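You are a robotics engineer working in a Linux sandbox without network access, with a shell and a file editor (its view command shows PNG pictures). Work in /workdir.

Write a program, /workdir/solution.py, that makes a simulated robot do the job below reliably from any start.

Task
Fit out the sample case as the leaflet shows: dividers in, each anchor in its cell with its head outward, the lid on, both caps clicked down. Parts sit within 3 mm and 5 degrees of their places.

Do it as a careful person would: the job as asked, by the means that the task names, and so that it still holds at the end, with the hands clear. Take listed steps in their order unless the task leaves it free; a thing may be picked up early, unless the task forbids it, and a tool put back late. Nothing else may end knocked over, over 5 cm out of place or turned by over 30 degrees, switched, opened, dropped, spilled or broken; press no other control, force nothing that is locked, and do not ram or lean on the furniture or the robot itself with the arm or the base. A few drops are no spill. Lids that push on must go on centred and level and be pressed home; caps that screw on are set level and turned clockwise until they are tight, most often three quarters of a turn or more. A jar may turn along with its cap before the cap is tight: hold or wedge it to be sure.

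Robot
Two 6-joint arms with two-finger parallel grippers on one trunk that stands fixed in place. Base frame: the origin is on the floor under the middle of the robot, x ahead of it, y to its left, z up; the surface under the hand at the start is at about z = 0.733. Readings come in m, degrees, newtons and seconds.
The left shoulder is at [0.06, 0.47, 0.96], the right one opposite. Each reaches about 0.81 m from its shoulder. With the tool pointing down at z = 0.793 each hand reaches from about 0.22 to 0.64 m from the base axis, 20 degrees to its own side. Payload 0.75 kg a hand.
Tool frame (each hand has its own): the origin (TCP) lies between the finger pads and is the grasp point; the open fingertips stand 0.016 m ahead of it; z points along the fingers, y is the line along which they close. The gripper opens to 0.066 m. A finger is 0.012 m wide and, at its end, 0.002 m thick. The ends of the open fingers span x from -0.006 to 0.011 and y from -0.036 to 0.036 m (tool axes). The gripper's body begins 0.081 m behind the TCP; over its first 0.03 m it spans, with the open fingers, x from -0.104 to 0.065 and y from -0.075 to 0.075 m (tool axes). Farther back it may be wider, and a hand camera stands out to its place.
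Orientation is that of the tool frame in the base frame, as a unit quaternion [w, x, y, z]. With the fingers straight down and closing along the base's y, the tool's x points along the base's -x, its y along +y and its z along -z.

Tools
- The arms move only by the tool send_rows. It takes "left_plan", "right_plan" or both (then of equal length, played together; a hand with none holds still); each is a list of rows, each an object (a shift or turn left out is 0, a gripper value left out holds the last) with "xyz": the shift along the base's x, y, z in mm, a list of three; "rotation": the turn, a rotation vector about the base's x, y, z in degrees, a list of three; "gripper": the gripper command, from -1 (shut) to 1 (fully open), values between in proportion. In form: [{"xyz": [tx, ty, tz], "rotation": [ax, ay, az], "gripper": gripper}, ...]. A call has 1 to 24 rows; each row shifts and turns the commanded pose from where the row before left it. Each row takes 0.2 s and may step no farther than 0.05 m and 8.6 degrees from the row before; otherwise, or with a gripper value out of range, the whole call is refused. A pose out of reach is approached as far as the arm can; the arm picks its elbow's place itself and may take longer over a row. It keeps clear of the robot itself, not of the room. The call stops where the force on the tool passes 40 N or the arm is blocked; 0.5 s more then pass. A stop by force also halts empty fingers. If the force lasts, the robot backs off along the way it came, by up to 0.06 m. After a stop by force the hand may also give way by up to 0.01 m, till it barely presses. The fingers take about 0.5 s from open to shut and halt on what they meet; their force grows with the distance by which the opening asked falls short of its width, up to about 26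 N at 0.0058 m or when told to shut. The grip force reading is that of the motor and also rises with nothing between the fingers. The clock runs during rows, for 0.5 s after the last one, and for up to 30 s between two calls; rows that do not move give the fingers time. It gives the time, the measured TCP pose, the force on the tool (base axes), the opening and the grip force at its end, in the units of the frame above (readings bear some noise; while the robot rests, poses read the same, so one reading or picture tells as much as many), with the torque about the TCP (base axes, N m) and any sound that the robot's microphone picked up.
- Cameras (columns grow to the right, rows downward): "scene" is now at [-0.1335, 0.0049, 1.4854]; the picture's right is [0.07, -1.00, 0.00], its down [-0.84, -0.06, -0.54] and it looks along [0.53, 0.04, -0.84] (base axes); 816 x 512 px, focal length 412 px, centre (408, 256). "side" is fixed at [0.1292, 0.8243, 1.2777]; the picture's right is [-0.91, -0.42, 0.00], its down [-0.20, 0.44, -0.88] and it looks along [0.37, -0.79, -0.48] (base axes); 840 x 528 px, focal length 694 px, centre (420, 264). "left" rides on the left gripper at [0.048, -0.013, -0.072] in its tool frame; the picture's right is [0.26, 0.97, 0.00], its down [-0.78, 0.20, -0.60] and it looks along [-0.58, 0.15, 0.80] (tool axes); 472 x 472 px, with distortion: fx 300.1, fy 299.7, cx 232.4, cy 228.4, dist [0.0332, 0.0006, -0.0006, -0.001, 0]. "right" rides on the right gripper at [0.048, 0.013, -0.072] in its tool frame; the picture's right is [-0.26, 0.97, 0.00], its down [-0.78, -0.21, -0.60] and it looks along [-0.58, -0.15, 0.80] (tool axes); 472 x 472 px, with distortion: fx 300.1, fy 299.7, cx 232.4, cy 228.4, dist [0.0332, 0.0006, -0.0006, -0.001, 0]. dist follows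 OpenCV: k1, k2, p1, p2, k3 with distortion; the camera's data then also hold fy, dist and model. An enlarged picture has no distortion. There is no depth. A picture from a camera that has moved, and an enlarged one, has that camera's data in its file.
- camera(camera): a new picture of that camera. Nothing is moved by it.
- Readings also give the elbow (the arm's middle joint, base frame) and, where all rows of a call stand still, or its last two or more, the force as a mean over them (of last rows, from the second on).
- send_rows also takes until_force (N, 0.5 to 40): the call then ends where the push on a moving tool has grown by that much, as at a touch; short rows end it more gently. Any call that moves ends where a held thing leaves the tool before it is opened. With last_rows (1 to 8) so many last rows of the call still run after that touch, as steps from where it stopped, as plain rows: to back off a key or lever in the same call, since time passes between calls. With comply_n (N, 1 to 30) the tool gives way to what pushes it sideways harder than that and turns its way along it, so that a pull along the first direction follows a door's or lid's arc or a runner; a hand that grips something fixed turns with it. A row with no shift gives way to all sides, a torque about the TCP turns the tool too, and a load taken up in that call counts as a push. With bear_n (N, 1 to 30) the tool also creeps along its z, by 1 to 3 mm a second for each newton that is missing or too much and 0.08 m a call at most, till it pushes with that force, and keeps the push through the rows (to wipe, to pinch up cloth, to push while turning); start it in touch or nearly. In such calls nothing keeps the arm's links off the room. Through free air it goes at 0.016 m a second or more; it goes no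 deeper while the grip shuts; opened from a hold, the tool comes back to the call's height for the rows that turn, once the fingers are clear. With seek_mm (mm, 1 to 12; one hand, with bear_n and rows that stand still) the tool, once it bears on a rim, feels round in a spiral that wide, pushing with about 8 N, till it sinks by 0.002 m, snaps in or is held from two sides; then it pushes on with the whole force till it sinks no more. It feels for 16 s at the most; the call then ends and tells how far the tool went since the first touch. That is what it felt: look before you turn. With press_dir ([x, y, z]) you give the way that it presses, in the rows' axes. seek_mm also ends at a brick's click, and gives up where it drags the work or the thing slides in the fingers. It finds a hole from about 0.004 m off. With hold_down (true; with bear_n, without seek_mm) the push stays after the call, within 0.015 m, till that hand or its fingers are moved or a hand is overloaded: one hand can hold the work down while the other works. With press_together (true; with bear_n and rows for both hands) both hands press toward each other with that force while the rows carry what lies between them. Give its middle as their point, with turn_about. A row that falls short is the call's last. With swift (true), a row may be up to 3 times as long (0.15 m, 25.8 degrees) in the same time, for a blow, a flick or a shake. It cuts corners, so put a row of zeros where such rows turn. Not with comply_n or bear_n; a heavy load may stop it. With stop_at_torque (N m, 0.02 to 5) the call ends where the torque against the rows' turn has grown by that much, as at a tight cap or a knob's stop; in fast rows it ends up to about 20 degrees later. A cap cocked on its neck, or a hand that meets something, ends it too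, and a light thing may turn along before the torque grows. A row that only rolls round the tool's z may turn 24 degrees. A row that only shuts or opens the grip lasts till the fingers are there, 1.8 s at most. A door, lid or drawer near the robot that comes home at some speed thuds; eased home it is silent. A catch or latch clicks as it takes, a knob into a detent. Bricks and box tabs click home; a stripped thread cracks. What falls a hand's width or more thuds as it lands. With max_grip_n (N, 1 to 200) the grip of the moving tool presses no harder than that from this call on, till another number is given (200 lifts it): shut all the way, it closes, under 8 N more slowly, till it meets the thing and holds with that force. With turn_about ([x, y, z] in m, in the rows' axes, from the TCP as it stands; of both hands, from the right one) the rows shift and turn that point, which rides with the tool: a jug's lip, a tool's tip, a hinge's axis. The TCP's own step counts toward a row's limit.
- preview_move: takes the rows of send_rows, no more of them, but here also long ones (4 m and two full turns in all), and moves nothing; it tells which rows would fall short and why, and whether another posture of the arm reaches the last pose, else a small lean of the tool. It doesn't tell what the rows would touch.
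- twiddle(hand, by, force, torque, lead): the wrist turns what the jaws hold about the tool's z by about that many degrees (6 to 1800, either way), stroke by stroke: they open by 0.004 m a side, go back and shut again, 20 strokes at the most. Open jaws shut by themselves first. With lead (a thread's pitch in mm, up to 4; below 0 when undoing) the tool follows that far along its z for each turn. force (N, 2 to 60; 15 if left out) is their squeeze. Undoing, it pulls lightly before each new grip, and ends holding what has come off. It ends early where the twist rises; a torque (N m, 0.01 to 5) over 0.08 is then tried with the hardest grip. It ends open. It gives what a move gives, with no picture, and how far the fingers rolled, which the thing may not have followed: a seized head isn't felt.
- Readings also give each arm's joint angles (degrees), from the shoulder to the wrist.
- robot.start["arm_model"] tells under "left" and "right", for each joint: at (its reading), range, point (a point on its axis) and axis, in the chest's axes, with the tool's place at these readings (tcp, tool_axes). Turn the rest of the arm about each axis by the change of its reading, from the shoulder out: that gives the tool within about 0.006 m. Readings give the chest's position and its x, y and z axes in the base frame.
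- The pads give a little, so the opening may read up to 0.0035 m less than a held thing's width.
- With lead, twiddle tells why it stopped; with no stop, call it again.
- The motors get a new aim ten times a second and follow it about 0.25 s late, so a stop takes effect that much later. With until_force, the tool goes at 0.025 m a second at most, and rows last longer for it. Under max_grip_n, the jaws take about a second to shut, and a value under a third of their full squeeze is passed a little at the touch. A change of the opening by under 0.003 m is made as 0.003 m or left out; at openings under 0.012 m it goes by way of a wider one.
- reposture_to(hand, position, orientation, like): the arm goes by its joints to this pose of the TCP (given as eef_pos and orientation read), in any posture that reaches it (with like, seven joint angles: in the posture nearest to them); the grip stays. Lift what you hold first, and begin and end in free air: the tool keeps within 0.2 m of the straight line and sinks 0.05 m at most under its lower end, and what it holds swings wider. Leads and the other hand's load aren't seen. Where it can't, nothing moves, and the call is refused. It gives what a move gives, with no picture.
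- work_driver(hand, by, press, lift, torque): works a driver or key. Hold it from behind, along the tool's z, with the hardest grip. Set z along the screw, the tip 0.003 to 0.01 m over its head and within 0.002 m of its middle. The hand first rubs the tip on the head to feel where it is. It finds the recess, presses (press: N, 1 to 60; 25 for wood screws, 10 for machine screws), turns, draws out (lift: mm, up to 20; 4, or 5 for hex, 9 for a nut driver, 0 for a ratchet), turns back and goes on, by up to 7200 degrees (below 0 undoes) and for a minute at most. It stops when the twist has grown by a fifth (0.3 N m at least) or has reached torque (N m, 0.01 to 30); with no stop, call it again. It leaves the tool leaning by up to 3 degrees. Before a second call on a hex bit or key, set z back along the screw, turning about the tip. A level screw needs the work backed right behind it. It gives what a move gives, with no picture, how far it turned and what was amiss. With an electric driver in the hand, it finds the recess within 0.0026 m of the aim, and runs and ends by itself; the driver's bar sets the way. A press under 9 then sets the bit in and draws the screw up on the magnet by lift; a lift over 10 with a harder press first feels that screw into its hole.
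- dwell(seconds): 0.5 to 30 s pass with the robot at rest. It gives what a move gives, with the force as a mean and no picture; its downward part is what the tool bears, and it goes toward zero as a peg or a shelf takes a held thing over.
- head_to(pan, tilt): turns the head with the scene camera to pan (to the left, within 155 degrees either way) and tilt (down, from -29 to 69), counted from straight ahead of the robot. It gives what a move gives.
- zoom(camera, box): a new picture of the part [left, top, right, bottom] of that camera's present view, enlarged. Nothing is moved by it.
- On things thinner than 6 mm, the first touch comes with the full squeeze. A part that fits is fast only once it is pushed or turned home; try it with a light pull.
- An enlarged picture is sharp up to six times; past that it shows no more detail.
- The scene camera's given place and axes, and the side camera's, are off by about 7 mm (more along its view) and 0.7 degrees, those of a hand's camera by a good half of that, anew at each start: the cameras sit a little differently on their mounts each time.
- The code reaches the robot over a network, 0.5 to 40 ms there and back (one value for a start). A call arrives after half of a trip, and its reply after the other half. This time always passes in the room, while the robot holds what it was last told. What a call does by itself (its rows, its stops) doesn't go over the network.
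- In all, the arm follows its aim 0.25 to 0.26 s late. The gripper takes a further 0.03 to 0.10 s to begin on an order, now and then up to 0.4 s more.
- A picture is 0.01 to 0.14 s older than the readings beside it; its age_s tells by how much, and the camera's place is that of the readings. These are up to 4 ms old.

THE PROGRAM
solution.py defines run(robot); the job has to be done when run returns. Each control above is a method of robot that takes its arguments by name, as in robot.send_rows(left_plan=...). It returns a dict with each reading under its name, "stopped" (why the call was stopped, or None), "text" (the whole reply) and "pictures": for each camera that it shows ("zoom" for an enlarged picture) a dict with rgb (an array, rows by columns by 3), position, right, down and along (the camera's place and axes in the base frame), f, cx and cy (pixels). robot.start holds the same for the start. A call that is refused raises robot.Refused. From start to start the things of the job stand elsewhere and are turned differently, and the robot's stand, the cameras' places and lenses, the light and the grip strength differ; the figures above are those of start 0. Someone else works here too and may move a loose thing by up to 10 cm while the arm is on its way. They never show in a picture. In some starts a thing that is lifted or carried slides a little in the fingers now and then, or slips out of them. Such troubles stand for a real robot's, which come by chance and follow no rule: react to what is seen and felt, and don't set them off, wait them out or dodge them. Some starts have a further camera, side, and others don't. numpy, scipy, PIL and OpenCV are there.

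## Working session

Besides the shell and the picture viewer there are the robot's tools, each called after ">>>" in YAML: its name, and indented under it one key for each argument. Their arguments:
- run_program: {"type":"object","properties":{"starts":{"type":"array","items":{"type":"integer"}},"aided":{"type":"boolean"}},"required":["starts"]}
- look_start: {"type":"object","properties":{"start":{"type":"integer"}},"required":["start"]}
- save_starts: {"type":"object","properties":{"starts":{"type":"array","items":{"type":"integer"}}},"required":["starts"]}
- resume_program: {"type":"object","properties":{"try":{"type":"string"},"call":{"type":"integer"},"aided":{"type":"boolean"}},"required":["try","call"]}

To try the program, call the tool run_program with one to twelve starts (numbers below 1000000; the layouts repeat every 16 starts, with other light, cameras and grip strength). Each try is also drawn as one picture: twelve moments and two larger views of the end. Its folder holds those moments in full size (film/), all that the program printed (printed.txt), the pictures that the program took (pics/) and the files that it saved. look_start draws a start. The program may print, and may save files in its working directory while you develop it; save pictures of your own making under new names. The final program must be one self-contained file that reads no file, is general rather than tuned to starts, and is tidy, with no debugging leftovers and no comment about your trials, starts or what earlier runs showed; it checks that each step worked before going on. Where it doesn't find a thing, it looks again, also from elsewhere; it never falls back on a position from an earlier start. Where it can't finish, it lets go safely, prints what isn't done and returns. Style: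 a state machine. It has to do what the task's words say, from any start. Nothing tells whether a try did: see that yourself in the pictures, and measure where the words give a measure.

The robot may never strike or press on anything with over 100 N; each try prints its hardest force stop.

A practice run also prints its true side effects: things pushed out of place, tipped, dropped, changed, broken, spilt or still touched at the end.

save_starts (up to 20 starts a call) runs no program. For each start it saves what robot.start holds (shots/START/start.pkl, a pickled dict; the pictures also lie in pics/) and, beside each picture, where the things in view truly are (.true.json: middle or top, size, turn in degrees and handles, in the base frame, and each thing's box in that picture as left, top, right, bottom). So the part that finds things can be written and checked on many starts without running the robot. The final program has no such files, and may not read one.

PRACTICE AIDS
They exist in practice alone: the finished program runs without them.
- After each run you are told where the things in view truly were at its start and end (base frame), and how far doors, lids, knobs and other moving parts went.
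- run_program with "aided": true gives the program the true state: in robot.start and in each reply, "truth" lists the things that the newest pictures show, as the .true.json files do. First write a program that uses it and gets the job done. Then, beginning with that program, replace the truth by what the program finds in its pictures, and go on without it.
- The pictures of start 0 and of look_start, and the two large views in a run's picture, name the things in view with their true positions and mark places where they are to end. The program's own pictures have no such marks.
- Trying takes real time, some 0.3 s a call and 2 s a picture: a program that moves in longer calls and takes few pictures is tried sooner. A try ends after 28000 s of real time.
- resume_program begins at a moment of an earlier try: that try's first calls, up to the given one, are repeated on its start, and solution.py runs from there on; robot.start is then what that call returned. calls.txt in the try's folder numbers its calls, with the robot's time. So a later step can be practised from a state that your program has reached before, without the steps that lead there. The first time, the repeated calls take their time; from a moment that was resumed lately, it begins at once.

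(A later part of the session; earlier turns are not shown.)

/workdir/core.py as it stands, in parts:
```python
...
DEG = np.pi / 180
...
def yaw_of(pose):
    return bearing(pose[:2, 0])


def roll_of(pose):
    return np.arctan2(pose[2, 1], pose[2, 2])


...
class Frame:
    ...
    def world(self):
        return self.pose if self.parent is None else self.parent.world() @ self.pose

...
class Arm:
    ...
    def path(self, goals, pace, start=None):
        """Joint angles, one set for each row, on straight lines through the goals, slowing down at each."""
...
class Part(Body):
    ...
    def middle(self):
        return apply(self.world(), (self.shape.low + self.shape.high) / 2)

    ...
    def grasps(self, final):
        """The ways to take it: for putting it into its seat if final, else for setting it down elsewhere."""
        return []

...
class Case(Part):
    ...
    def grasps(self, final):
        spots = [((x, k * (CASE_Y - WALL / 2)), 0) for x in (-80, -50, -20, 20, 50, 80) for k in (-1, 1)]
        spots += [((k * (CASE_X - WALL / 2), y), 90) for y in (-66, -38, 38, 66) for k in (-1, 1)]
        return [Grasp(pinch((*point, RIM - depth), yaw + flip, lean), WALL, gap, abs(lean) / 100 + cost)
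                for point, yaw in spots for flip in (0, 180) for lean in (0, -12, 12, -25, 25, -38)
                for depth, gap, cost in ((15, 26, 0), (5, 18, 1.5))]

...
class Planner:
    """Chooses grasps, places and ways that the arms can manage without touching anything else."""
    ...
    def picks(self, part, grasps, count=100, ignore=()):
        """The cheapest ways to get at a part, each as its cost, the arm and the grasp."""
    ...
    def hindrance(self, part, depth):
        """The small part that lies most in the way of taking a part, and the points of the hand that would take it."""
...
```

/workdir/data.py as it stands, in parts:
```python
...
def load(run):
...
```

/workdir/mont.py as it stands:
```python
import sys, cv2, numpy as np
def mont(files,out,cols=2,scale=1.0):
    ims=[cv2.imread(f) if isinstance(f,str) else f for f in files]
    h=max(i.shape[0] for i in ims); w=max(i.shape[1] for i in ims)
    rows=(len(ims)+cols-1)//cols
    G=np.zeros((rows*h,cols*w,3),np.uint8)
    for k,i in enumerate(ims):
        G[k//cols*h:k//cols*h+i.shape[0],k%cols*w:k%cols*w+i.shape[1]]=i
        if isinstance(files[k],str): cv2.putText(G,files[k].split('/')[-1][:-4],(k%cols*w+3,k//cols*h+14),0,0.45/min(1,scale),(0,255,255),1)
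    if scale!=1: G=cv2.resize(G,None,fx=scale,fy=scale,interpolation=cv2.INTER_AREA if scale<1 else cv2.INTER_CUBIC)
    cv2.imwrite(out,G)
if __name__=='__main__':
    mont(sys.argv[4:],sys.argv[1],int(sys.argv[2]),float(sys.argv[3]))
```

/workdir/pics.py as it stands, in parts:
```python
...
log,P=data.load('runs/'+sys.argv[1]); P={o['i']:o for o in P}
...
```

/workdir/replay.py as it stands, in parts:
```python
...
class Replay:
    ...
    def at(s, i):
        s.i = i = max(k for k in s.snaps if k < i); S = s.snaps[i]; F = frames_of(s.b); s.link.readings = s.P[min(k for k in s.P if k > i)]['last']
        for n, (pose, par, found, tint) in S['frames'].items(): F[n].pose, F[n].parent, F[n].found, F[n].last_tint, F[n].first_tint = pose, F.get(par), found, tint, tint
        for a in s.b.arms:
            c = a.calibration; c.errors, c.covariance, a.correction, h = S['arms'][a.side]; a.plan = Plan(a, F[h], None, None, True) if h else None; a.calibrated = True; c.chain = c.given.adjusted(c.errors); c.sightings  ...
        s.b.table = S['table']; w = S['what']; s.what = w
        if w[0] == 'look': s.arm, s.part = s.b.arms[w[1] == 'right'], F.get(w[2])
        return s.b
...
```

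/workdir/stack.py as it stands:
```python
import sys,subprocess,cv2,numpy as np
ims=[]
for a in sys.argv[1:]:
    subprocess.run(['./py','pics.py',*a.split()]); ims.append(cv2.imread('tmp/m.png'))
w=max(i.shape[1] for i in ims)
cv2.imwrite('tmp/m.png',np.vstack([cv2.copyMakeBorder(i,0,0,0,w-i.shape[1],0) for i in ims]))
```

```bash
cd /workdir && cat src/40_overview.py; cat tmp/common.py; cat ed.py; cat mkres.py
```

```text
# ------------------------------------------------------------------------------------- table overview

GRID_STEP, GRID_ORIGIN, GRID_SHAPE = 2.5, np.array([100.0, -720.0]), (330, 576)


def cells_of(points):
    """The rows and columns of the table grid under the points."""
    cells = np.rint((np.asarray(points)[..., :2] - GRID_ORIGIN) / GRID_STEP).astype(int)
    return tuple(np.moveaxis(np.clip(cells, 0, np.array(GRID_SHAPE) - 1), -1, 0))


def paint(grid, points, value, origin=GRID_ORIGIN):
    """Fills the convex hull of the points, as seen from above."""
    corners = np.rint((points[:, 1::-1] - origin[::-1]) / GRID_STEP * 16).astype(np.int32)
    cv2.fillConvexPoly(grid, cv2.convexHull(corners), float(value), shift=4)


def grown(grid, distance):
    size = 2 * int(round(distance / GRID_STEP)) + 1
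    return cv2.dilate(grid.astype(np.float32), cv2.getStructuringElement(cv2.MORPH_ELLIPSE, (size, size)))


def patch(half_x, half_y, x=0.0, y=0.0):
    return box((x - half_x, x + half_x), (y - half_y, y + half_y), [0])


class Overview:
    """The table as seen from above, put together from views of one camera."""

    def __init__(self, views, table=None):
        self.views, self.layers = views, {}
        self.table = self.find_table() if table is None else table

    def colours(self, height):
        """The colour seen at each cell of a level plane."""
        if height not in self.layers:
            places = np.dstack([np.dstack(np.indices(GRID_SHAPE)) * GRID_STEP + GRID_ORIGIN,
                                np.full(GRID_SHAPE, height)])
            tint = np.full(GRID_SHAPE + (3,), 9, np.float32)
            for view in self.views:
                pixels = view.project(places)
                seen = view.contains(pixels, 1)
                tint[seen] = view.tints(view.sample(pixels)[seen])
            distance = np.array([unlikeness(tint, PALETTE[colour]) + 2 * np.log(PALETTE[colour, 3:6].prod() / 3e-4)
                                 for colour in range(PAPER)])
            self.layers[height] = np.where(distance.min(axis=0) < 30, distance.argmin(axis=0), UNKNOWN)
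        return self.layers[height]

    def find_table(self):
        """The cells that lie on the table."""
        green = cv2.erode(np.uint8(self.colours(0) == TABLE), np.ones((5, 5), np.uint8))
        _, labels, stats, _ = cv2.connectedComponentsWithStats(green)
        cells = np.argwhere((labels > 0) & (stats[labels, cv2.CC_STAT_AREA] > 2000))
        grid = np.zeros(GRID_SHAPE, np.float32)
        if len(cells):
            paint(grid, cells * GRID_STEP + GRID_ORIGIN, 1)
        return grid > 0

    def covered(self, bodies, height):
        """The cells of a level plane at which the bodies are seen."""
        grid, eye = np.zeros(GRID_SHAPE, np.float32), self.views[0].camera.world()[:3, 3]
        for body in bodies:
            pose = body.world()
            for piece in body.shape.pieces:
                rays = apply(pose, piece) - eye
                if rays[:, 2].max() < 0:
                    paint(grid, eye + rays * (height - eye[2]) / np.minimum(rays[:, 2:], -20), 1)
        return grown(grid, 3) > 0

    def search(self, pattern, height, known, count=1, turns=60):
        """The likeliest poses of a pattern, best first, each with a score of up to 1.

        The pattern lists colours and patches: these colours are on these patches and not around them.
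        """
        free = ~self.covered(known, height)
        evidence = [(np.isin(self.colours(height), colours) & free).astype(np.float32) for colours, _ in pattern]
        radius = max(np.linalg.norm(np.vstack(patches), axis=1).max() for _, patches in pattern)
        half = int(radius / GRID_STEP) + 8
        best, best_yaw = np.zeros(GRID_SHAPE, np.float32), np.zeros(GRID_SHAPE)
        for yaw in np.arange(turns * len(pattern)) * np.pi / turns:
            score = 0
            for seen, (_, patches) in zip(evidence, pattern):
                inside = np.zeros((2 * half + 1,) * 2, np.float32)
                for corners in patches:
                    paint(inside, apply(turn(z=yaw), corners), 1, np.full(2, -half * GRID_STEP))
                around = grown(inside, 16) - grown(inside, 7)
                score = score + cv2.filter2D(seen, -1, inside / inside.sum() - around / around.sum()) / len(pattern)
            best_yaw[score > best] = yaw
            best = np.maximum(best, score)
        found, best = [], best * self.table
        while len(found) < count and best.max() > 0.15:
            cell = np.unravel_index(best.argmax(), GRID_SHAPE)
            pose = shift(*(np.array(cell) * GRID_STEP + GRID_ORIGIN)) @ turn(z=best_yaw[cell])
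            found.append((pose, float(best[cell])))
            size = np.abs(np.vstack([corners for _, patches in pattern for corners in patches])).max(axis=0)
            paint(best, apply(pose, patch(size[0] + 14, size[1] + 12)), 0)
        return found


def _look(s,f,arm,part=None):
    say('look',arm.side[0],part.name if part else '',*['%.2f'%v for v in [f.share(p,c) for p in (None,part) for c in (arm.camera,s.camera,s.arms[arm is s.arms[0]].camera)]],'dh',(difference(arm.hand.pose,s._h)/U).round(1),*(('grip',(difference(arm.grip.pose,PINCH)/U).round(1)) if arm.held else ())); overlay(f,'')
hook(Bench,'look',after=_look,before=lambda s,arm,part=None:setattr(s,'_h',arm.hand.pose))
hook(Arm,'go',after=lambda s,r,*g,**k:say('  go',g[-1][:3,3].round(0),'miss',(difference(s.hand.pose,g[-1])/U).round(1)))
hook(Arm,'set_gap',after=lambda s,r,g:say('  gap',round(g,1),'->',round(s.gap,1),s.drive.reading('finger_force')))
hook(Arm,'press',after=lambda s,r,g:say('  pressed',g,r,s.hand.pose[:3,3],[(np.array(l[2][s.side+'_eef_pos'])*1000).round(1).tolist() for l in RB.log[-3:]],RB.log[-3][2][s.side+'_force']))
hook(Worker,'sink',after=lambda s,r,p,*h:say('  sink',h,s.miss(p).round(1).ravel()))
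def true_of(part):
    if not RB.truth: return
    C=tpose(RB.truth['wooden sample case']); C[2,3]=RB.truth['wooden sample case']['foot_top_z'][0]*1000
    T=RB.whites if 'long' in part.name else [RB.truth.get({'cross divider':'red cross divider'}.get(part.name,part.name))]
    if T[0] is None: return
    me=apply(inverse(B.case.world()),part.middle()); L=min((inverse(C)@tpose(t) for t in T),key=lambda L:norm(L[:3,3]-me))
    return min(((L[:3,3]-apply(s,(part.shape.low+part.shape.high)/2)).round(1) for s in part.seats),key=norm)
def seen_of(p): return min((p.miss(s) for s in p.seats),key=norm).round(1).ravel() if p.parent is B.case and p.found else None
hook(Worker,'seat',after=lambda s,r,p:say('SEATED',p.part.name,seen_of(p.part),'true',true_of(p.part),'roll %.0f'%(roll_of(p.part.world())/DEG)),before=lambda s,p:say('SEAT',p.part.name,p.arm.side,(np.arcsin(p.part.hand_at(p.grasp)[2,:2])/DEG).round(),'roll %.0f'%(roll_of(p.part.world())/DEG)))
hook(Worker,'set_aside',before=lambda s,p:say('ASIDE',p.part.name,p.arm.side,p.part.middle().round(),(np.arcsin(p.part.hand_at(p.grasp)[2,:2])/DEG).round(),p.target[:3,3].round(),'roll %.0f'%(roll_of(p.part.world())/DEG)),after=lambda s,r,p:say('LAID',p.part.name,(difference(inverse(p.target)@p.part.world(),np.eye(4))/U).round(1)))
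hook(Worker,'slide_case',before=lambda s,p:say('SLIDE',p.arm.side,p.grasp.pose[:3,3].round(),len(p.target),[(*t[:2,3].round().tolist(),round(yaw_of(t)/DEG)) for t in (p.target[0],p.target[-1])]))
for _n in ('roll_to_centre','push_outward'): hook(Worker,_n,before=lambda s,p:setattr(s,'_o',(p.part.off_centre().round(1),true_of(p.part))),after=lambda s,r,p:say('ROLLED',p.part.name,p.arm.side,p.grasp.gap,*s._o,'->',Anchor.off_centre(p.part).round(1),true_of(p.part)))
hook(Worker,'click_down',after=lambda s,r,p:say('CLICKED',p.part.name,p.arm.side,r,seen_of(p.part)))
hook(Bench,'survey',before=lambda s:snap(s,'survey'),after=lambda s,r:say('SURVEY missing',[p.name for p in s.parts if not p.known()],'case',s.case.pose[:2,3].round(),round(yaw_of(s.case.pose)/DEG),s.label_seen,RB.truth.get('wooden sample case',{}).get('yaw')))
def _insp(s,r,**k):
    A=[a for a in s.anchors if a.seated()]
    if A: say('INSPECT x',np.array([a.off_centre()[0] for a in A]).round(1),'y',np.array([a.off_centre()[1] for a in A]).round(1),'not seated',[p.name for p in s.kit if not p.seated()][:4],*[seen_of(p) for p in s.kit[-3:] if p.parent is s.case])
    if A and RB.truth: say('   TRUE x',np.array([true_of(a)[0] for a in A]),'y',np.array([true_of(a)[1] for a in A]))
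hook(Bench,'inspect',before=lambda s,**k:snap(s,'inspect'),after=_insp)
hook(Bench,'search',before=lambda s,a:snap(s,'search',a.side),after=lambda s,r,a:say('SEARCH',a.side,'missing',[p.name for p in s.parts if not p.known()]))
def _init(s,r,rb):
    global B,P,W,J
    J,B,P,W=s,s.bench,s.planner,s.worker
hook(Job,'__init__',after=_init)
hook(Job,'run',after=lambda s,r:say('RESULT undone',[p.name for p in s.undone()]))
def sub(p,*pairs):
    import glob
    if p.isdigit(): p=glob.glob('/workdir/src/%s_*.py'%p)[0]
    s=open(p).read()
    for a,b in zip(pairs[::2],pairs[1::2]):
        if isinstance(a,tuple):
            i=s.index(a[0]); j=s.index(a[1],i+1) if a[1] else len(s); s=s[:i]+b+s[j:]
        else:
            assert s.count(a)>=1,('NOT FOUND',a)
            s=s.replace(a,b)
    open(p,'w').write(s)
"""mkres.py RUN_startN call -> tmp/res.py with begin(rb), which restores the job as it was at that call (needs a snap there)"""
import pickle,sys,base64,zlib
log=pickle.load(open(f'runs/{sys.argv[1]}/log.pkl','rb')); i=int(sys.argv[2])
S=log[i][2]['snap'][-1]; st={k:log[0][2][k] for k in ('arm_model','chest position','chest axes','pictures')}
open('tmp/res.py','w').write('''
import base64,zlib
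_S,_ST=_pk.loads(zlib.decompress(base64.b64decode(%r)))
def begin(rb):
    rb.start=dict(rb.start,**_ST); rb.start['pictures']={c:dict(p,rgb=np.zeros(p['shape'])) for c,p in _ST['pictures'].items()}; rb.log[0]=('start',{},rb.strip(rb.start))
    Job(rb); F=frames_of(B)
    for n,(pose,par,found,tint) in _S['frames'].items():
        F[n].pose,F[n].parent=pose,F.get(par)
        if found is not None: F[n].found=found
        if tint is not None: F[n].last_tint=F[n].first_tint=tint
    for a in B.arms:
        c=a.calibration; c.errors,c.covariance,a.correction,h=_S['arms'][a.side]; a.calibrated=True; c.chain=c.given.adjusted(c.errors); a.update()
        for p in hand_poses(a,CALIBRATION_VIEWS+SEARCH_VIEWS)+[a.park_pose()]:
            q=c.chain.solve(p); c.sightings.append((q,c.chain.forward(q)[0],np.linalg.inv(np.diag(c.NOISE**2))))
    B.table=_S['table']; B.levelled=B.label_seen=True
'''%base64.b64encode(zlib.compress(pickle.dumps((S,st)))))
```

```bash
cd /workdir && grep -E "SURVEY|ASIDE|LAID|SLIDE|Setback|Giving|SEAT" runs/047_start144/printed.txt | cut -c1-170 | head -50; echo; grep -E "SURVEY|ASIDE|LAID|SLIDE|Setback|Giving|SEAT" runs/047_start148/printed.txt | cut -c1-170 | head -90
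```

```text
  25   14 SURVEY missing [] case [496. -71.] 88 False -92.0
  82  142 SURVEY missing [] case [496. -71.] -92 True -92.0
  82  142 ASIDE gold hook anchor left [436. 139.  11.] [ 6. 25.] [440. 420.  11.] roll 1
 107  192 LAID gold hook anchor [ 0.5  0.1  0.1 -3.4 -0.6  0.4]
 107  192 ASIDE gold stud anchor left [340. 167.  10.] [4. 0.] [330. 410.  10.] roll -0
 130  225 LAID gold stud anchor [-1.2 -1.   0.1  0.   0.   0.7]
 130  225 ASIDE silver hook anchor left [509. 165.  11.] [-5. 25.] [550. 450.  11.] roll 0
 156  259 LAID silver hook anchor [ -0.8   2.7   4.  -25.6  -2.5   1. ]
 156  259 ASIDE silver dome anchor left [304.  47.  10.] [4. 0.] [400. 500.  10.] roll 0
Setback: the silver dome anchor is not where it was.
 184  297 SURVEY missing [] case [496. -71.] -92 True -92.0
 184  297 ASIDE second cap right [336. -39.   9.] [0. 0.] [ 510. -270.    0.] roll 0
 208  335 LAID second cap [ 0.1  0.5  0.  -0.  -0.   0. ]
 219  345 SURVEY missing [] case [496. -71.] -92 True -92.0
 219  345 SLIDE right [-53. -92.  35.] 11 [(496.0, -71.0, -92), (353.0, 30.0, -92)]
 269  400 SURVEY missing [] case [349.  33.] -91 True -91.0
 269  400 SEAT cross divider right [-0. -0.] roll -0
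 344  493 SEATED cross divider [ 0.  -0.2 -0.   0.2 -0.2  0. ] true [ 1.   0.  -0.5] roll 0
 344  493 SEAT long divider 1 right [ 0. -0.] roll -0
 471  631 SEATED long divider 1 [ 0.1  0.3  0.   0.1 -0.3 -0. ] true [-1.1 -0.  -0.5] roll 0
 471  631 SEAT long divider 2 right [0. 0.] roll 0
 517  680 SEATED long divider 2 [ 0.7 -0.2 -0.   0.7 -0.3  0. ] true [ 0.3 -1.  -0.5] roll -0
 517  680 SEAT long divider 3 right [0. 0.] roll 0
 556  723 SEATED long divider 3 [-0.4  0.5  0.  -0.4  0.1 -0. ] true [-0.3 -0.  -0.5] roll 0
 556  723 SEAT long divider 4 right [20. -0.] roll -0
 597  769 SEATED long divider 4 [-0.2 -0.   0.  -0.2  0.  -0. ] true [ 1.1 -1.  -0.5] roll 0
Setback: no hand reaches the gold eye anchor.
 609  784 SURVEY missing [] case [347.  32.] -91 True -91.0
Setback: no hand reaches the gold eye anchor.
 618  784 SURVEY missing [] case [347.  32.] -91 True -91.0
Setback: no hand reaches the gold eye anchor.
 627  784 SURVEY missing [] case [347.  32.] -91 True -91.0
Setback: no hand reaches the gold eye anchor.
 636  784 SURVEY missing [] case [347.  32.] -91 True -91.0
Setback: no hand reaches the gold eye anchor.
 645  784 SURVEY missing [] case [347.  32.] -91 True -91.0
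Setback: no hand reaches the gold eye anchor.
 654  784 SURVEY missing [] case [347.  32.] -91 True -91.0
Setback: no hand reaches the gold eye anchor.
 663  784 SURVEY missing [] case [347.  32.] -91 True -91.0
Setback: no hand reaches the gold eye anchor.
 672  784 SURVEY missing [] case [347.  32.] -91 True -91.0
Giving up: could not set aside the gold eye anchor.

  26   15 SURVEY missing [] case [556. -15.] -79 False 100.0
  83  147 SURVEY missing [] case [556. -15.] 101 True 100.0
  83  147 ASIDE silver dome anchor left [382. 150.  10.] [4. 0.] [390. 460.  10.] roll -0
 107  190 LAID silver dome anchor [-0.4 -0.4  0.  -0.  -0.  -0.1]
 107  190 ASIDE first cap left [372.   9.   9.] [10. -0.] [410. 240.   0.] roll 0
Setback: the first cap is not where it was.
 125  220 SURVEY missing [] case [556. -15.] 101 True 100.0
 125  220 ASIDE first cap right [374. -56.   9.] [0. 0.] [ 390. -490.    0.] roll 0
 147  268 LAID first cap [-0.4 -0.6 -0.   0.   0.  -0. ]
 147  268 ASIDE second cap right [ 369. -108.    9.] [-0.  0.] [ 450. -500.    0.] roll -0
 169  308 LAID second cap [ 0.3 -5.5 -0.   0.   0.  -0. ]
 180  318 SURVEY missing [] case [556. -15.] 101 True 100.0
 180  318 SLIDE left [60. 92. 30.] 11 [(556.0, -15.0, 101), (377.0, 40.0, 91)]
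 241  389 SURVEY missing [] case [376.  41.] 90 True 90.0
 241  389 SEAT cross divider right [ 0. -0.] roll -0
 284  450 SEATED cross divider [-0.   0.3 -0.  -0.1  0.3  0. ] true [ 0.   0.  -0.5] roll 0
 284  450 SEAT long divider 1 right [ 0. -0.] roll -0
 327  506 SEATED long divider 1 [-0.2 -0.  -0.  -0.2  0.   0. ] true [ 1.   0.  -0.5] roll -0
 327  506 SEAT long divider 2 right [0. 0.] roll 0
 370  554 SEATED long divider 2 [ 0.1 -0.  -0.   0.1 -0.   0. ] true [ 0.   0.  -0.5] roll -0
 370  554 SEAT long divider 3 right [ 0. -0.] roll -0
 412  602 SEATED long divider 3 [ 0.3 -0.5 -0.   0.3  0.1  0. ] true [ 0.   0.  -0.5] roll -0
 412  602 SEAT long divider 4 right [20. -0.] roll -0
 453  650 SEATED long divider 4 [ 0.  -0.7  0.   0.  -0.3 -0. ] true [ 1.   0.  -0.5] roll -0
 453  650 SEAT gold eye anchor left [5. 0.] roll 1
 495  714 SEATED gold eye anchor [-0.2 -0.2 -0.  -0.2 -0.7  0. ] true [ 0.   0.  -0.1] roll 1
 495  714 ASIDE gold hook anchor left [527. 208.  11.] [-34. -20.] [400. 280.  11.] roll 2
 527  772 LAID gold hook anchor [  0.1   2.1   3.  -18.5  -1.9   0.8]
 527  772 SEAT gold hook anchor left [ 4. 16.] roll -74
Setback: the gold hook anchor has rolled on.
 550  798 SURVEY missing [] case [375.  40.] 90 True 90.0
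 550  798 SLIDE left [85. 92. 34.] 11 [(375.0, 40.0, 90), (409.0, -80.0, 70)]
 600  862 SURVEY missing [] case [409. -81.] 70 True 70.0
 600  862 SEAT gold hook anchor left [-37.  -0.] roll -90
 638  913 SEATED gold hook anchor [ 0.8  0.2 -0.   0.9 -1.3  0. ] true [0.2 0.5 0.7] roll -90
 638  913 ASIDE gold dome anchor left [742. 382.  10.] [ 5. 40.] [410. 140.  10.] roll -0
 669  956 LAID gold dome anchor [-2.4  0.3  0.2  0.  -0.   0.4]
 669  956 SEAT gold dome anchor right [-11.  30.] roll 0
 707 1009 SEATED gold dome anchor [ 2.  -2.9  0.   2.  -5.2  0. ] true [ 1.5 -3.7 -0.2] roll -0
 707 1009 ASIDE gold stud anchor left [473. 235.  10.] [4. 0.] [410. 170.  10.] roll 0
 730 1048 LAID gold stud anchor [-0.4 -0.3  0.   0.  -0.   0.4]
 730 1048 ASIDE gold stud anchor left [410. 170.  10.] [4. 0.] [430. 190.  10.] roll -0
 753 1089 LAID gold stud anchor [ 0.2 -0.4 -0.   0.   0.   0.3]
 753 1089 ASIDE gold stud anchor left [430. 190.  10.] [10.  0.] [490. 100.  10.] roll -0
 776 1133 LAID gold stud anchor [-0.1  0.3  0.  -0.   0.  -0.1]
 776 1133 SEAT gold stud anchor right [ 18. -30.] roll -0
 832 1204 SEATED gold stud anchor [ 0.8 -0.1 -0.   0.8 -0.1 -0. ] true [ 0.5  0.  -0.1] roll -0
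 832 1204 ASIDE gold countersunk anchor left [576. 370.  10.] [3. 0.] [410. 170.  10.] roll 0
 857 1246 LAID gold countersunk anchor [ 0.1  0.6 -0.  -0.   0.  -0. ]
 857 1246 SEAT gold countersunk anchor right [-24. -30.] roll 0
 938 1346 SEATED gold countersunk anchor [-0.3  0.3 -0.  -0.3  0.7 -0. ] true [-1.4  0.2 -0.6] roll -0
 938 1346 SEAT silver eye anchor left [12.  0.] roll 1
 981 1412 SEATED silver eye anchor [-0.1 -0.6  0.  -0.1 -0.4 -0. ] true [ 1.2 -1.5 -0.1] roll -0
 981 1412 ASIDE silver hook anchor left [592. 218.  11.] [-5. 25.] [500. 270.  11.] roll -0
1012 1459 LAID silver hook anchor [ 0.9  2.   2.7  2.2 -2.1  1.5]
1012 1459 SEAT silver hook anchor left [14. 37.] roll -53
Setback: the left arm stopped: out of reach.
1074 1548 SURVEY missing [] case [408. -81.] 70 True 70.0
1074 1548 ASIDE silver hook anchor left [286. 494. 305.] [ 2. -1.] [350. 360.  11.] roll -94
Setback: the silver hook anchor is not where it was.
1091 1582 SURVEY missing [] case [408. -81.] 70 True 70.0
1091 1582 ASIDE silver hook anchor left [292. 503. 291.] [0. 0.] [440. 530.  11.] roll -94
Setback: the silver hook anchor is not where it was.
1109 1616 SURVEY missing [] case [408. -81.] 70 True 70.0
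1109 1616 ASIDE silver hook anchor left [290. 515. 296.] [0. 0.] [380. 560.  11.] roll -92
Setback: the silver hook anchor is not where it was.
1127 1653 SURVEY missing [] case [408. -81.] 70 True 70.0
1127 1653 ASIDE silver hook anchor left [290. 515. 296.] [0. 0.] [380. 560.  11.] roll -92
Setback: the silver hook anchor is not where it was.
1145 1689 SURVEY missing [] case [408. -81.] 70 True 70.0
1145 1689 ASIDE silver hook anchor left [288. 515. 293.] [0. 0.] [440. 530.  11.] roll -95
Setback: the silver hook anchor is not where it was.
1163 1724 SURVEY missing [] case [408. -81.] 70 True 70.0
1163 1724 ASIDE silver hook anchor left [288. 514. 291.] [0. 0.] [440. 530.  11.] roll -94
Setback: the silver hook anchor is not where it was.
1181 1758 SURVEY missing [] case [408. -81.] 70 True 70.0
1181 1758 ASIDE silver hook anchor left [289. 514. 293.] [0. 0.] [440. 530.  11.] roll -93
Setback: the silver hook anchor is not where it was.
1199 1792 SURVEY missing [] case [408. -81.] 70 True 70.0
Giving up: could not set aside the silver hook anchor.
```

```bash
cd /workdir && cat pics.py; cat > tmp/t58.py <<'E'
import sys; sys.path.insert(0,'/workdir')
from replay import *
np.set_printoptions(precision=1,suppress=True,linewidth=200)
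R=Replay('runs/047_start144'); b=R.at(611); P=Planner(b)
for p in b.parts:
    if p.parent is None: print(p.name,p.found,p.middle().round(),round(yaw_of(p.world())/DEG),round(roll_of(p.world())/DEG))
part=b.anchors[0]
print(len(P.picks(part,part.grasps(True))),len(P.picks(part,part.grasps(False),1)))
keep=[]
for d in range(4):
    try:
        n,h=P.hindrance(part,d); print('hindrance of',part.name,'is',n.name,len(P.picks(n,n.grasps(False),1))); part=n
    except Setback as e: print(e); break
E
./py tmp/t58.py; ./py pics.py 047_start144 3 0.5 601 602 603 604 605 606
```

```text
import sys,data,subprocess
log,P=data.load('runs/'+sys.argv[1]); P={o['i']:o for o in P}
k=[k for k in P[min(P)] if 'file' in k or 'path' in k][0]
fs=[P[int(i)][k] for i in sys.argv[4:] if int(i) in P]
subprocess.run(['./py','mont.py','tmp/m.png',sys.argv[2],sys.argv[3],*fs])
leaflet True [800. -93. 128.] -1 0
case True [347.  32.  25.] -91 0
rack True [ 361. -352.    9.] -109 0
gold eye anchor True [303. 285.  11.] 82 1
gold hook anchor True [439. 420.  10.] 168 -61
gold dome anchor True [711. 204.  10.] -51 0
gold stud anchor True [332. 409.  10.] 118 0
gold countersunk anchor True [515. 312.  10.] 81 0
silver eye anchor True [455. 298.  11.] 86 1
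silver hook anchor True [551. 455.  10.] -23 -82
silver stud anchor True [605. 147.  10.] 96 0
silver countersunk anchor True [406. 324.  10.] -91 0
lid True [ 651. -455.   11.] 170 0
first cap True [636.  31.   9.] 0 0
second cap True [ 510. -269.    9.] 0 0
0 0
no hand reaches the gold eye anchor
```

View /workdir/tmp/m.png

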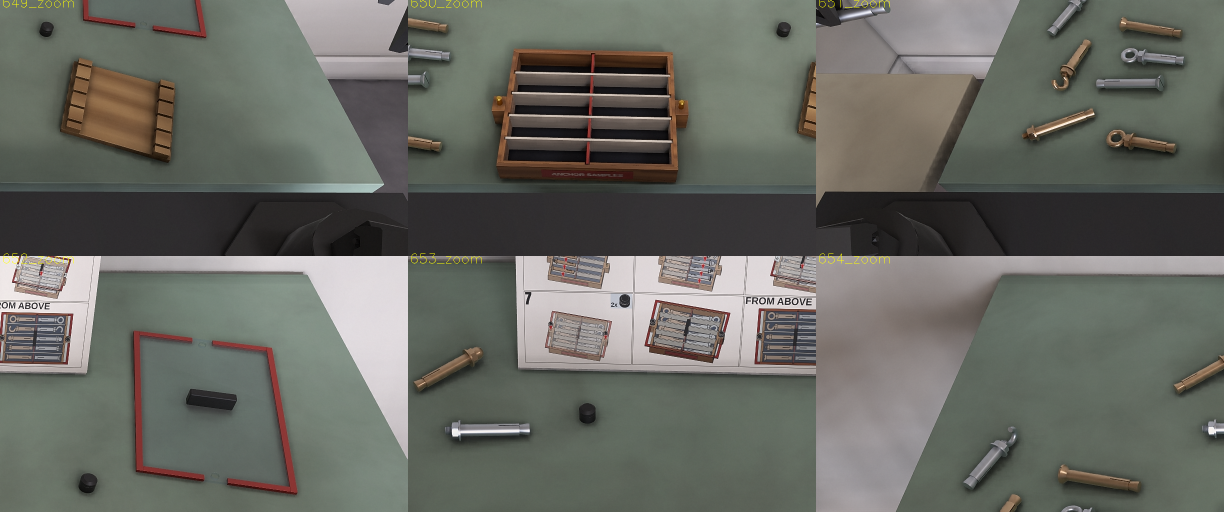

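```bash
cd /workdir && awk '$1>=156 && $1<=184' runs/047_start144/printed.txt | cut -c1-170; awk '$1>=1012 && $1<=1110' runs/047_start148/printed.txt | cut -c1-170; cat > tmp/t59.py <<'E'
import sys; sys.path.insert(0,'/workdir')
import pickle
log=pickle.load(open('runs/%s/log.pkl'%sys.argv[1],'rb'))
for i in range(int(sys.argv[2]),int(sys.argv[3])):
    n,k,o=log[i]; print(i,n,k.get('camera',''),'snap' if 'snap' in o else '',end=' | ')
E
./py tmp/t59.py 047_start144 165 180; echo; ./py tmp/t59.py 047_start148 1074 1100
```

```text
 156  259 look l silver hook anchor 0.84 0.91 0.00 0.80 0.95 0.00 dh [ 0.4  0.4 -0.5 -0.1  0.1 -0. ]
 156  259 LAID silver hook anchor [ -0.8   2.7   4.  -25.6  -2.5   1. ]
 156  259 ASIDE silver dome anchor left [304.  47.  10.] [4. 0.] [400. 500.  10.] roll 0
 157  262   go [546. 457.  87.] miss [ 1.8 -0.2  0.8  0.2 -0.5  0.2]
 159  271   go [306.  53.  54.] miss [-0.9 -0.3  0.1  0.  -0.1 -0.1]
 161  271 look l silver dome anchor 0.87 0.95 0.00 0.88 0.98 0.00 dh [-0.3  0.2 -0.1  0.2 -0.1 -0. ]
 162  274   go [306.  53.  22.] miss [-0.8 -1.4  1.  -0.1 -0.2 -0.2]
 163  276   go [306.  53.  22.] miss [-1.5 -0.4 -0.1 -0.  -0.1 -0.3]
 164  277   go [306.  53.  22.] miss [-0.8 -1.6  0.5  0.1  0.  -0.1]
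 165  278   go [306.  53.  22.] miss [-0.3 -0.  -0.6 -0.1 -0.1 -0.3]
 167  278 look l silver dome anchor 0.83 0.97 0.00 0.83 0.95 0.00 dh [-0.5  0.1 -0.3  0.   0.  -0. ]
 168  280   gap 0 -> 13.4 32.5
 169  282   go [305.  54.  47.] miss [-0.4  0.7 -1.5  0.1  0.   0.3]
 170  284   go [305.  55. 111.] miss [ 0.2  0.8 -2.3  0.3  0.2  0.1]
 172  290   go [407. 502. 111.] miss [ 0.2 -0.8 -0.4 -0.1  0.1  0. ]
 175  297   go [290. 520. 300.] miss [ 0.3 -0.3  1.7 -0.2 -0.1  0.1]
 184  297 SURVEY missing [] case [496. -71.] -92 True -92.0
 184  297 ASIDE second cap right [336. -39.   9.] [0. 0.] [ 510. -270.    0.] roll 0
1012 1459 look l silver hook anchor 0.73 0.65 0.00 0.66 0.25 0.00 dh [-2.2 -1.5  0.5  0.2 -0.1  0.4]
1012 1459 LAID silver hook anchor [ 0.9  2.   2.7  2.2 -2.1  1.5]
1012 1459 SEAT silver hook anchor left [14. 37.] roll -53
1013 1462   go [500. 277.  87.] miss [ 0.5  0.3 -1.4  0.2  0.3  0.3]
1014 1466   go [498. 268.  51.] miss [ 0.4 -0.3  2.  -0.   0.1 -0.4]
1016 1466 look l silver hook anchor 0.94 0.63 0.00 0.99 0.24 0.00 dh [ 0.6 -0.8  0.  -0.2  0.1  0.3]
1017 1469   go [498. 268.  19.] miss [ 0.4 -0.   1.5 -0.  -0.1 -0.2]
1018 1470   go [498. 268.  19.] miss [ 0.4 -0.1  1.4 -0.  -0.1 -0.1]
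1019 1472   go [498. 268.  19.] miss [ 0.5 -0.2  1.4  0.3 -0.   0.2]
1020 1473   go [498. 268.  19.] miss [ 0.7 -0.5  1.4 -0.  -0.1  0.2]
1022 1473 look l silver hook anchor 0.45 0.73 0.00 0.42 0.71 0.00 dh [-0.1 -0.3 -0.5 -0.  -0.2 -0.1]
1023 1475   go [499. 270.  19.] miss [-0.2 -2.8  1.1 -0.3  0.  -0.3]
1024 1477   go [499. 270.  19.] miss [ 0.2 -2.3  1.2  0.  -0.2 -0.3]
1025 1478   go [499. 270.  19.] miss [ 0.2 -2.3  1.2  0.  -0.2 -0.3]
1026 1479   go [499. 270.  19.] miss [ 0.2 -2.3  1.1 -0.1 -0.3 -0.2]
1028 1479 look l silver hook anchor 0.48 0.76 0.00 0.42 0.89 0.00 dh [ 0.5  0.4 -0.3  0.   0.  -0. ]
1029 1482   go [500. 270.  19.] miss [ 0.1 -2.5  0.9  0.  -0.2 -0.5]
1030 1483   go [500. 270.  19.] miss [-0.2 -2.2  0.5  0.1 -0.2 -0.4]
1031 1484   go [500. 270.  19.] miss [-0.2 -2.2  0.6  0.1 -0.2 -0.5]
1032 1486   go [500. 270.  19.] miss [-0.7 -1.9  0.6  0.1 -0.1 -0.3]
1034 1486 look l silver hook anchor 0.44 0.78 0.00 0.40 0.93 0.00 dh [ 0.4  0.4  0.3  0.  -0.  -0. ]
1035 1488   go [500. 270.  19.] miss [-0.7 -1.4  1.1 -0.3 -0.3 -0.2]
1036 1489   go [500. 270.  19.] miss [-0.5 -1.3  1.1 -0.3 -0.   0. ]
1037 1490   go [500. 270.  19.] miss [-0.5 -1.3  1.1 -0.3 -0.   0. ]
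1038 1492   go [500. 270.  19.] miss [-0.5 -1.3  1.1 -0.2 -0.  -0.1]
1040 1492 look l silver hook anchor 0.68 0.63 0.00 0.68 0.18 0.00 dh [ 0.2  0.4 -0.3  0.1  0.  -0.1]
1041 1494   gap 0 -> 13.2 33.3
1042 1496   go [502. 272.  44.] miss [-2.4  4.4 -5.8  0.   0.6  0.4]
1043 1498   go [500. 277. 108.] miss [-0.   4.  -7.   0.1  0.5  0.3]
1045 1504   go [390. -16. 109.] miss [-0.   2.  -0.2  0.   0.3  0. ]
1048 1504 look l silver hook anchor 0.83 0.93 0.88 0.33 0.36 0.86 dh [ 0.2  1.  -0.3 -0.1 -0.3 -0.5] grip [13.   0.5  1.1 -0.3  1.6  0.2]
1049 1512   go [395.  -5.  66.] miss [ 0.8  0.7  1.  -0.3  0.3  0.2]
1052 1512 look l silver hook anchor 0.81 0.93 0.88 0.54 0.06 0.64 dh [ 0.2 -0.3 -0.1  0.1  0.  -0.1] grip [ 0.8  0.7 -3.8 -0.6 10.8  0.4]
1053 1520   go [390. -19.  60.] miss [-0.1  0.7  2.6 -0.1 -0.1 -0. ]
1056 1520 look l silver hook anchor 0.86 0.93 0.86 0.49 0.33 0.57 dh [ 0.2  0.1 -0.2 -0.2  0.1  0.1] grip [ 0.6  1.1 -3.4 -0.7  9.7  0.6]
1059 1520 look l silver hook anchor 0.87 0.93 0.87 0.40 0.65 0.59 dh [ 0.  0.  0. -0.  0.  0.] grip [-10.3   1.3  -2.4  -1.1  17.    0.9]
1060 1534   go [386. -31.  41.] miss [ 4.1  5.1  2.4  0.  -0.2  0.7]
1061 1535   go [386. -31.  41.] miss [ 4.3  4.9  1.9  0.2 -0.4  0.6]
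1063 1538   go [385. -18.  76.] miss [-3.4 -8.2  9.6 -1.7 -0.8 -0.5]
1065 1548   go [290. 520. 300.] miss [ -6.7 -10.6  15.    1.4   1.8  -1. ]
1074 1548 INSPECT x [ 0.2 -0.9 -2.1 -1.2 -0.1  0. ] y [-1.1 -0.5 -4.5  0.2  0.2 -0.7] not seated ['silver hook anchor', 'silver dome anchor', 'silver stud anchor', 'silve
1074 1548    TRUE x [-0.7  0.6  1.8  0.5 -1.4  0.3] y [-0.8 -0.5 -4.6  0.   0.2 -1.8]
1074 1548 SURVEY missing [] case [408. -81.] 70 True 70.0
1074 1548 ASIDE silver hook anchor left [286. 494. 305.] [ 2. -1.] [350. 360.  11.] roll -94
1075 1557   go [283. 509. 315.] miss [ 0.7 -0.3 -0.8 -0.3  0.7  0.1]
1077 1568   go [357. 345. 109.] miss [-0.1  0.3 -0.5  0.1  0.   0. ]
1082 1582   go [290. 520. 300.] miss [-0.9 -1.1  1.5  0.2 -0.3  0. ]
1091 1582 INSPECT x [ 0.2 -0.9 -2.1 -1.2 -0.1  0.1] y [-1.1 -0.5 -4.5  0.3  0.3 -0.7] not seated ['silver hook anchor', 'silver dome anchor', 'silver stud anchor', 'silve
1091 1582    TRUE x [-0.7  0.6  1.8  0.5 -1.4  0.3] y [-0.8 -0.5 -4.6  0.   0.2 -1.8]
1091 1582 SURVEY missing [] case [408. -81.] 70 True 70.0
1091 1582 ASIDE silver hook anchor left [292. 503. 291.] [0. 0.] [440. 530.  11.] roll -94
1092 1590   go [289. 519. 302.] miss [-0.9 -0.2  1.3 -0.2  0.1 -0.2]
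1095 1602   go [453. 520. 108.] miss [ 0.6  0.8 -1.   0.   0.1 -0.2]
1100 1616   go [290. 520. 300.] miss [-0.4 -0.1  1.2  0.3 -0.2 -0.2]
1109 1616 INSPECT x [ 0.2 -0.9 -2.1 -1.2 -0.1  0.1] y [-1.2 -0.5 -4.5  0.3  0.3 -0.7] not seated ['silver hook anchor', 'silver dome anchor', 'silver stud anchor', 'silve
1109 1616    TRUE x [-0.7  0.6  1.8  0.5 -1.4  0.3] y [-0.8 -0.5 -4.6  0.   0.2 -1.8]
1109 1616 SURVEY missing [] case [408. -81.] 70 True 70.0
1109 1616 ASIDE silver hook anchor left [290. 515. 296.] [0. 0.] [380. 560.  11.] roll -92
1110 1625   go [289. 520. 301.] miss [ 1.1  0.1 -1.9 -0.2  0.4 -0.1]
165 send_rows  snap | 166 zoom left  | 167 zoom scene  | 168 send_rows   | 169 send_rows   | 170 send_rows   | 171 send_rows   | 172 send_rows  snap | 173 zoom left  | 174 zoom scene  | 175 send_rows  snap | 176 zoom scene  | 177 zoom scene  | 178 zoom scene  | 179 zoom scene  | 
1074 zoom right  | 1075 send_rows   | 1076 send_rows   | 1077 send_rows  snap | 1078 zoom left  | 1079 zoom scene  | 1080 send_rows   | 1081 send_rows   | 1082 send_rows  snap | 1083 zoom scene  | 1084 zoom scene  | 1085 zoom scene  | 1086 zoom scene  | 1087 zoom scene  | 1088 zoom scene snap | 1089 zoom scene  | 1090 zoom left  | 1091 zoom right  | 1092 send_rows   | 1093 send_rows   | 1094 send_rows   | 1095 send_rows  snap | 1096 zoom left  | 1097 zoom scene  | 1098 send_rows   | 1099 send_rows   | 
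```

```bash
cd /workdir && ./py stack.py "047_start144 4 0.7 166 167 173 174" "047_start148 4 0.7 1078 1079 1096 1097"
```

```text
(no output)
```

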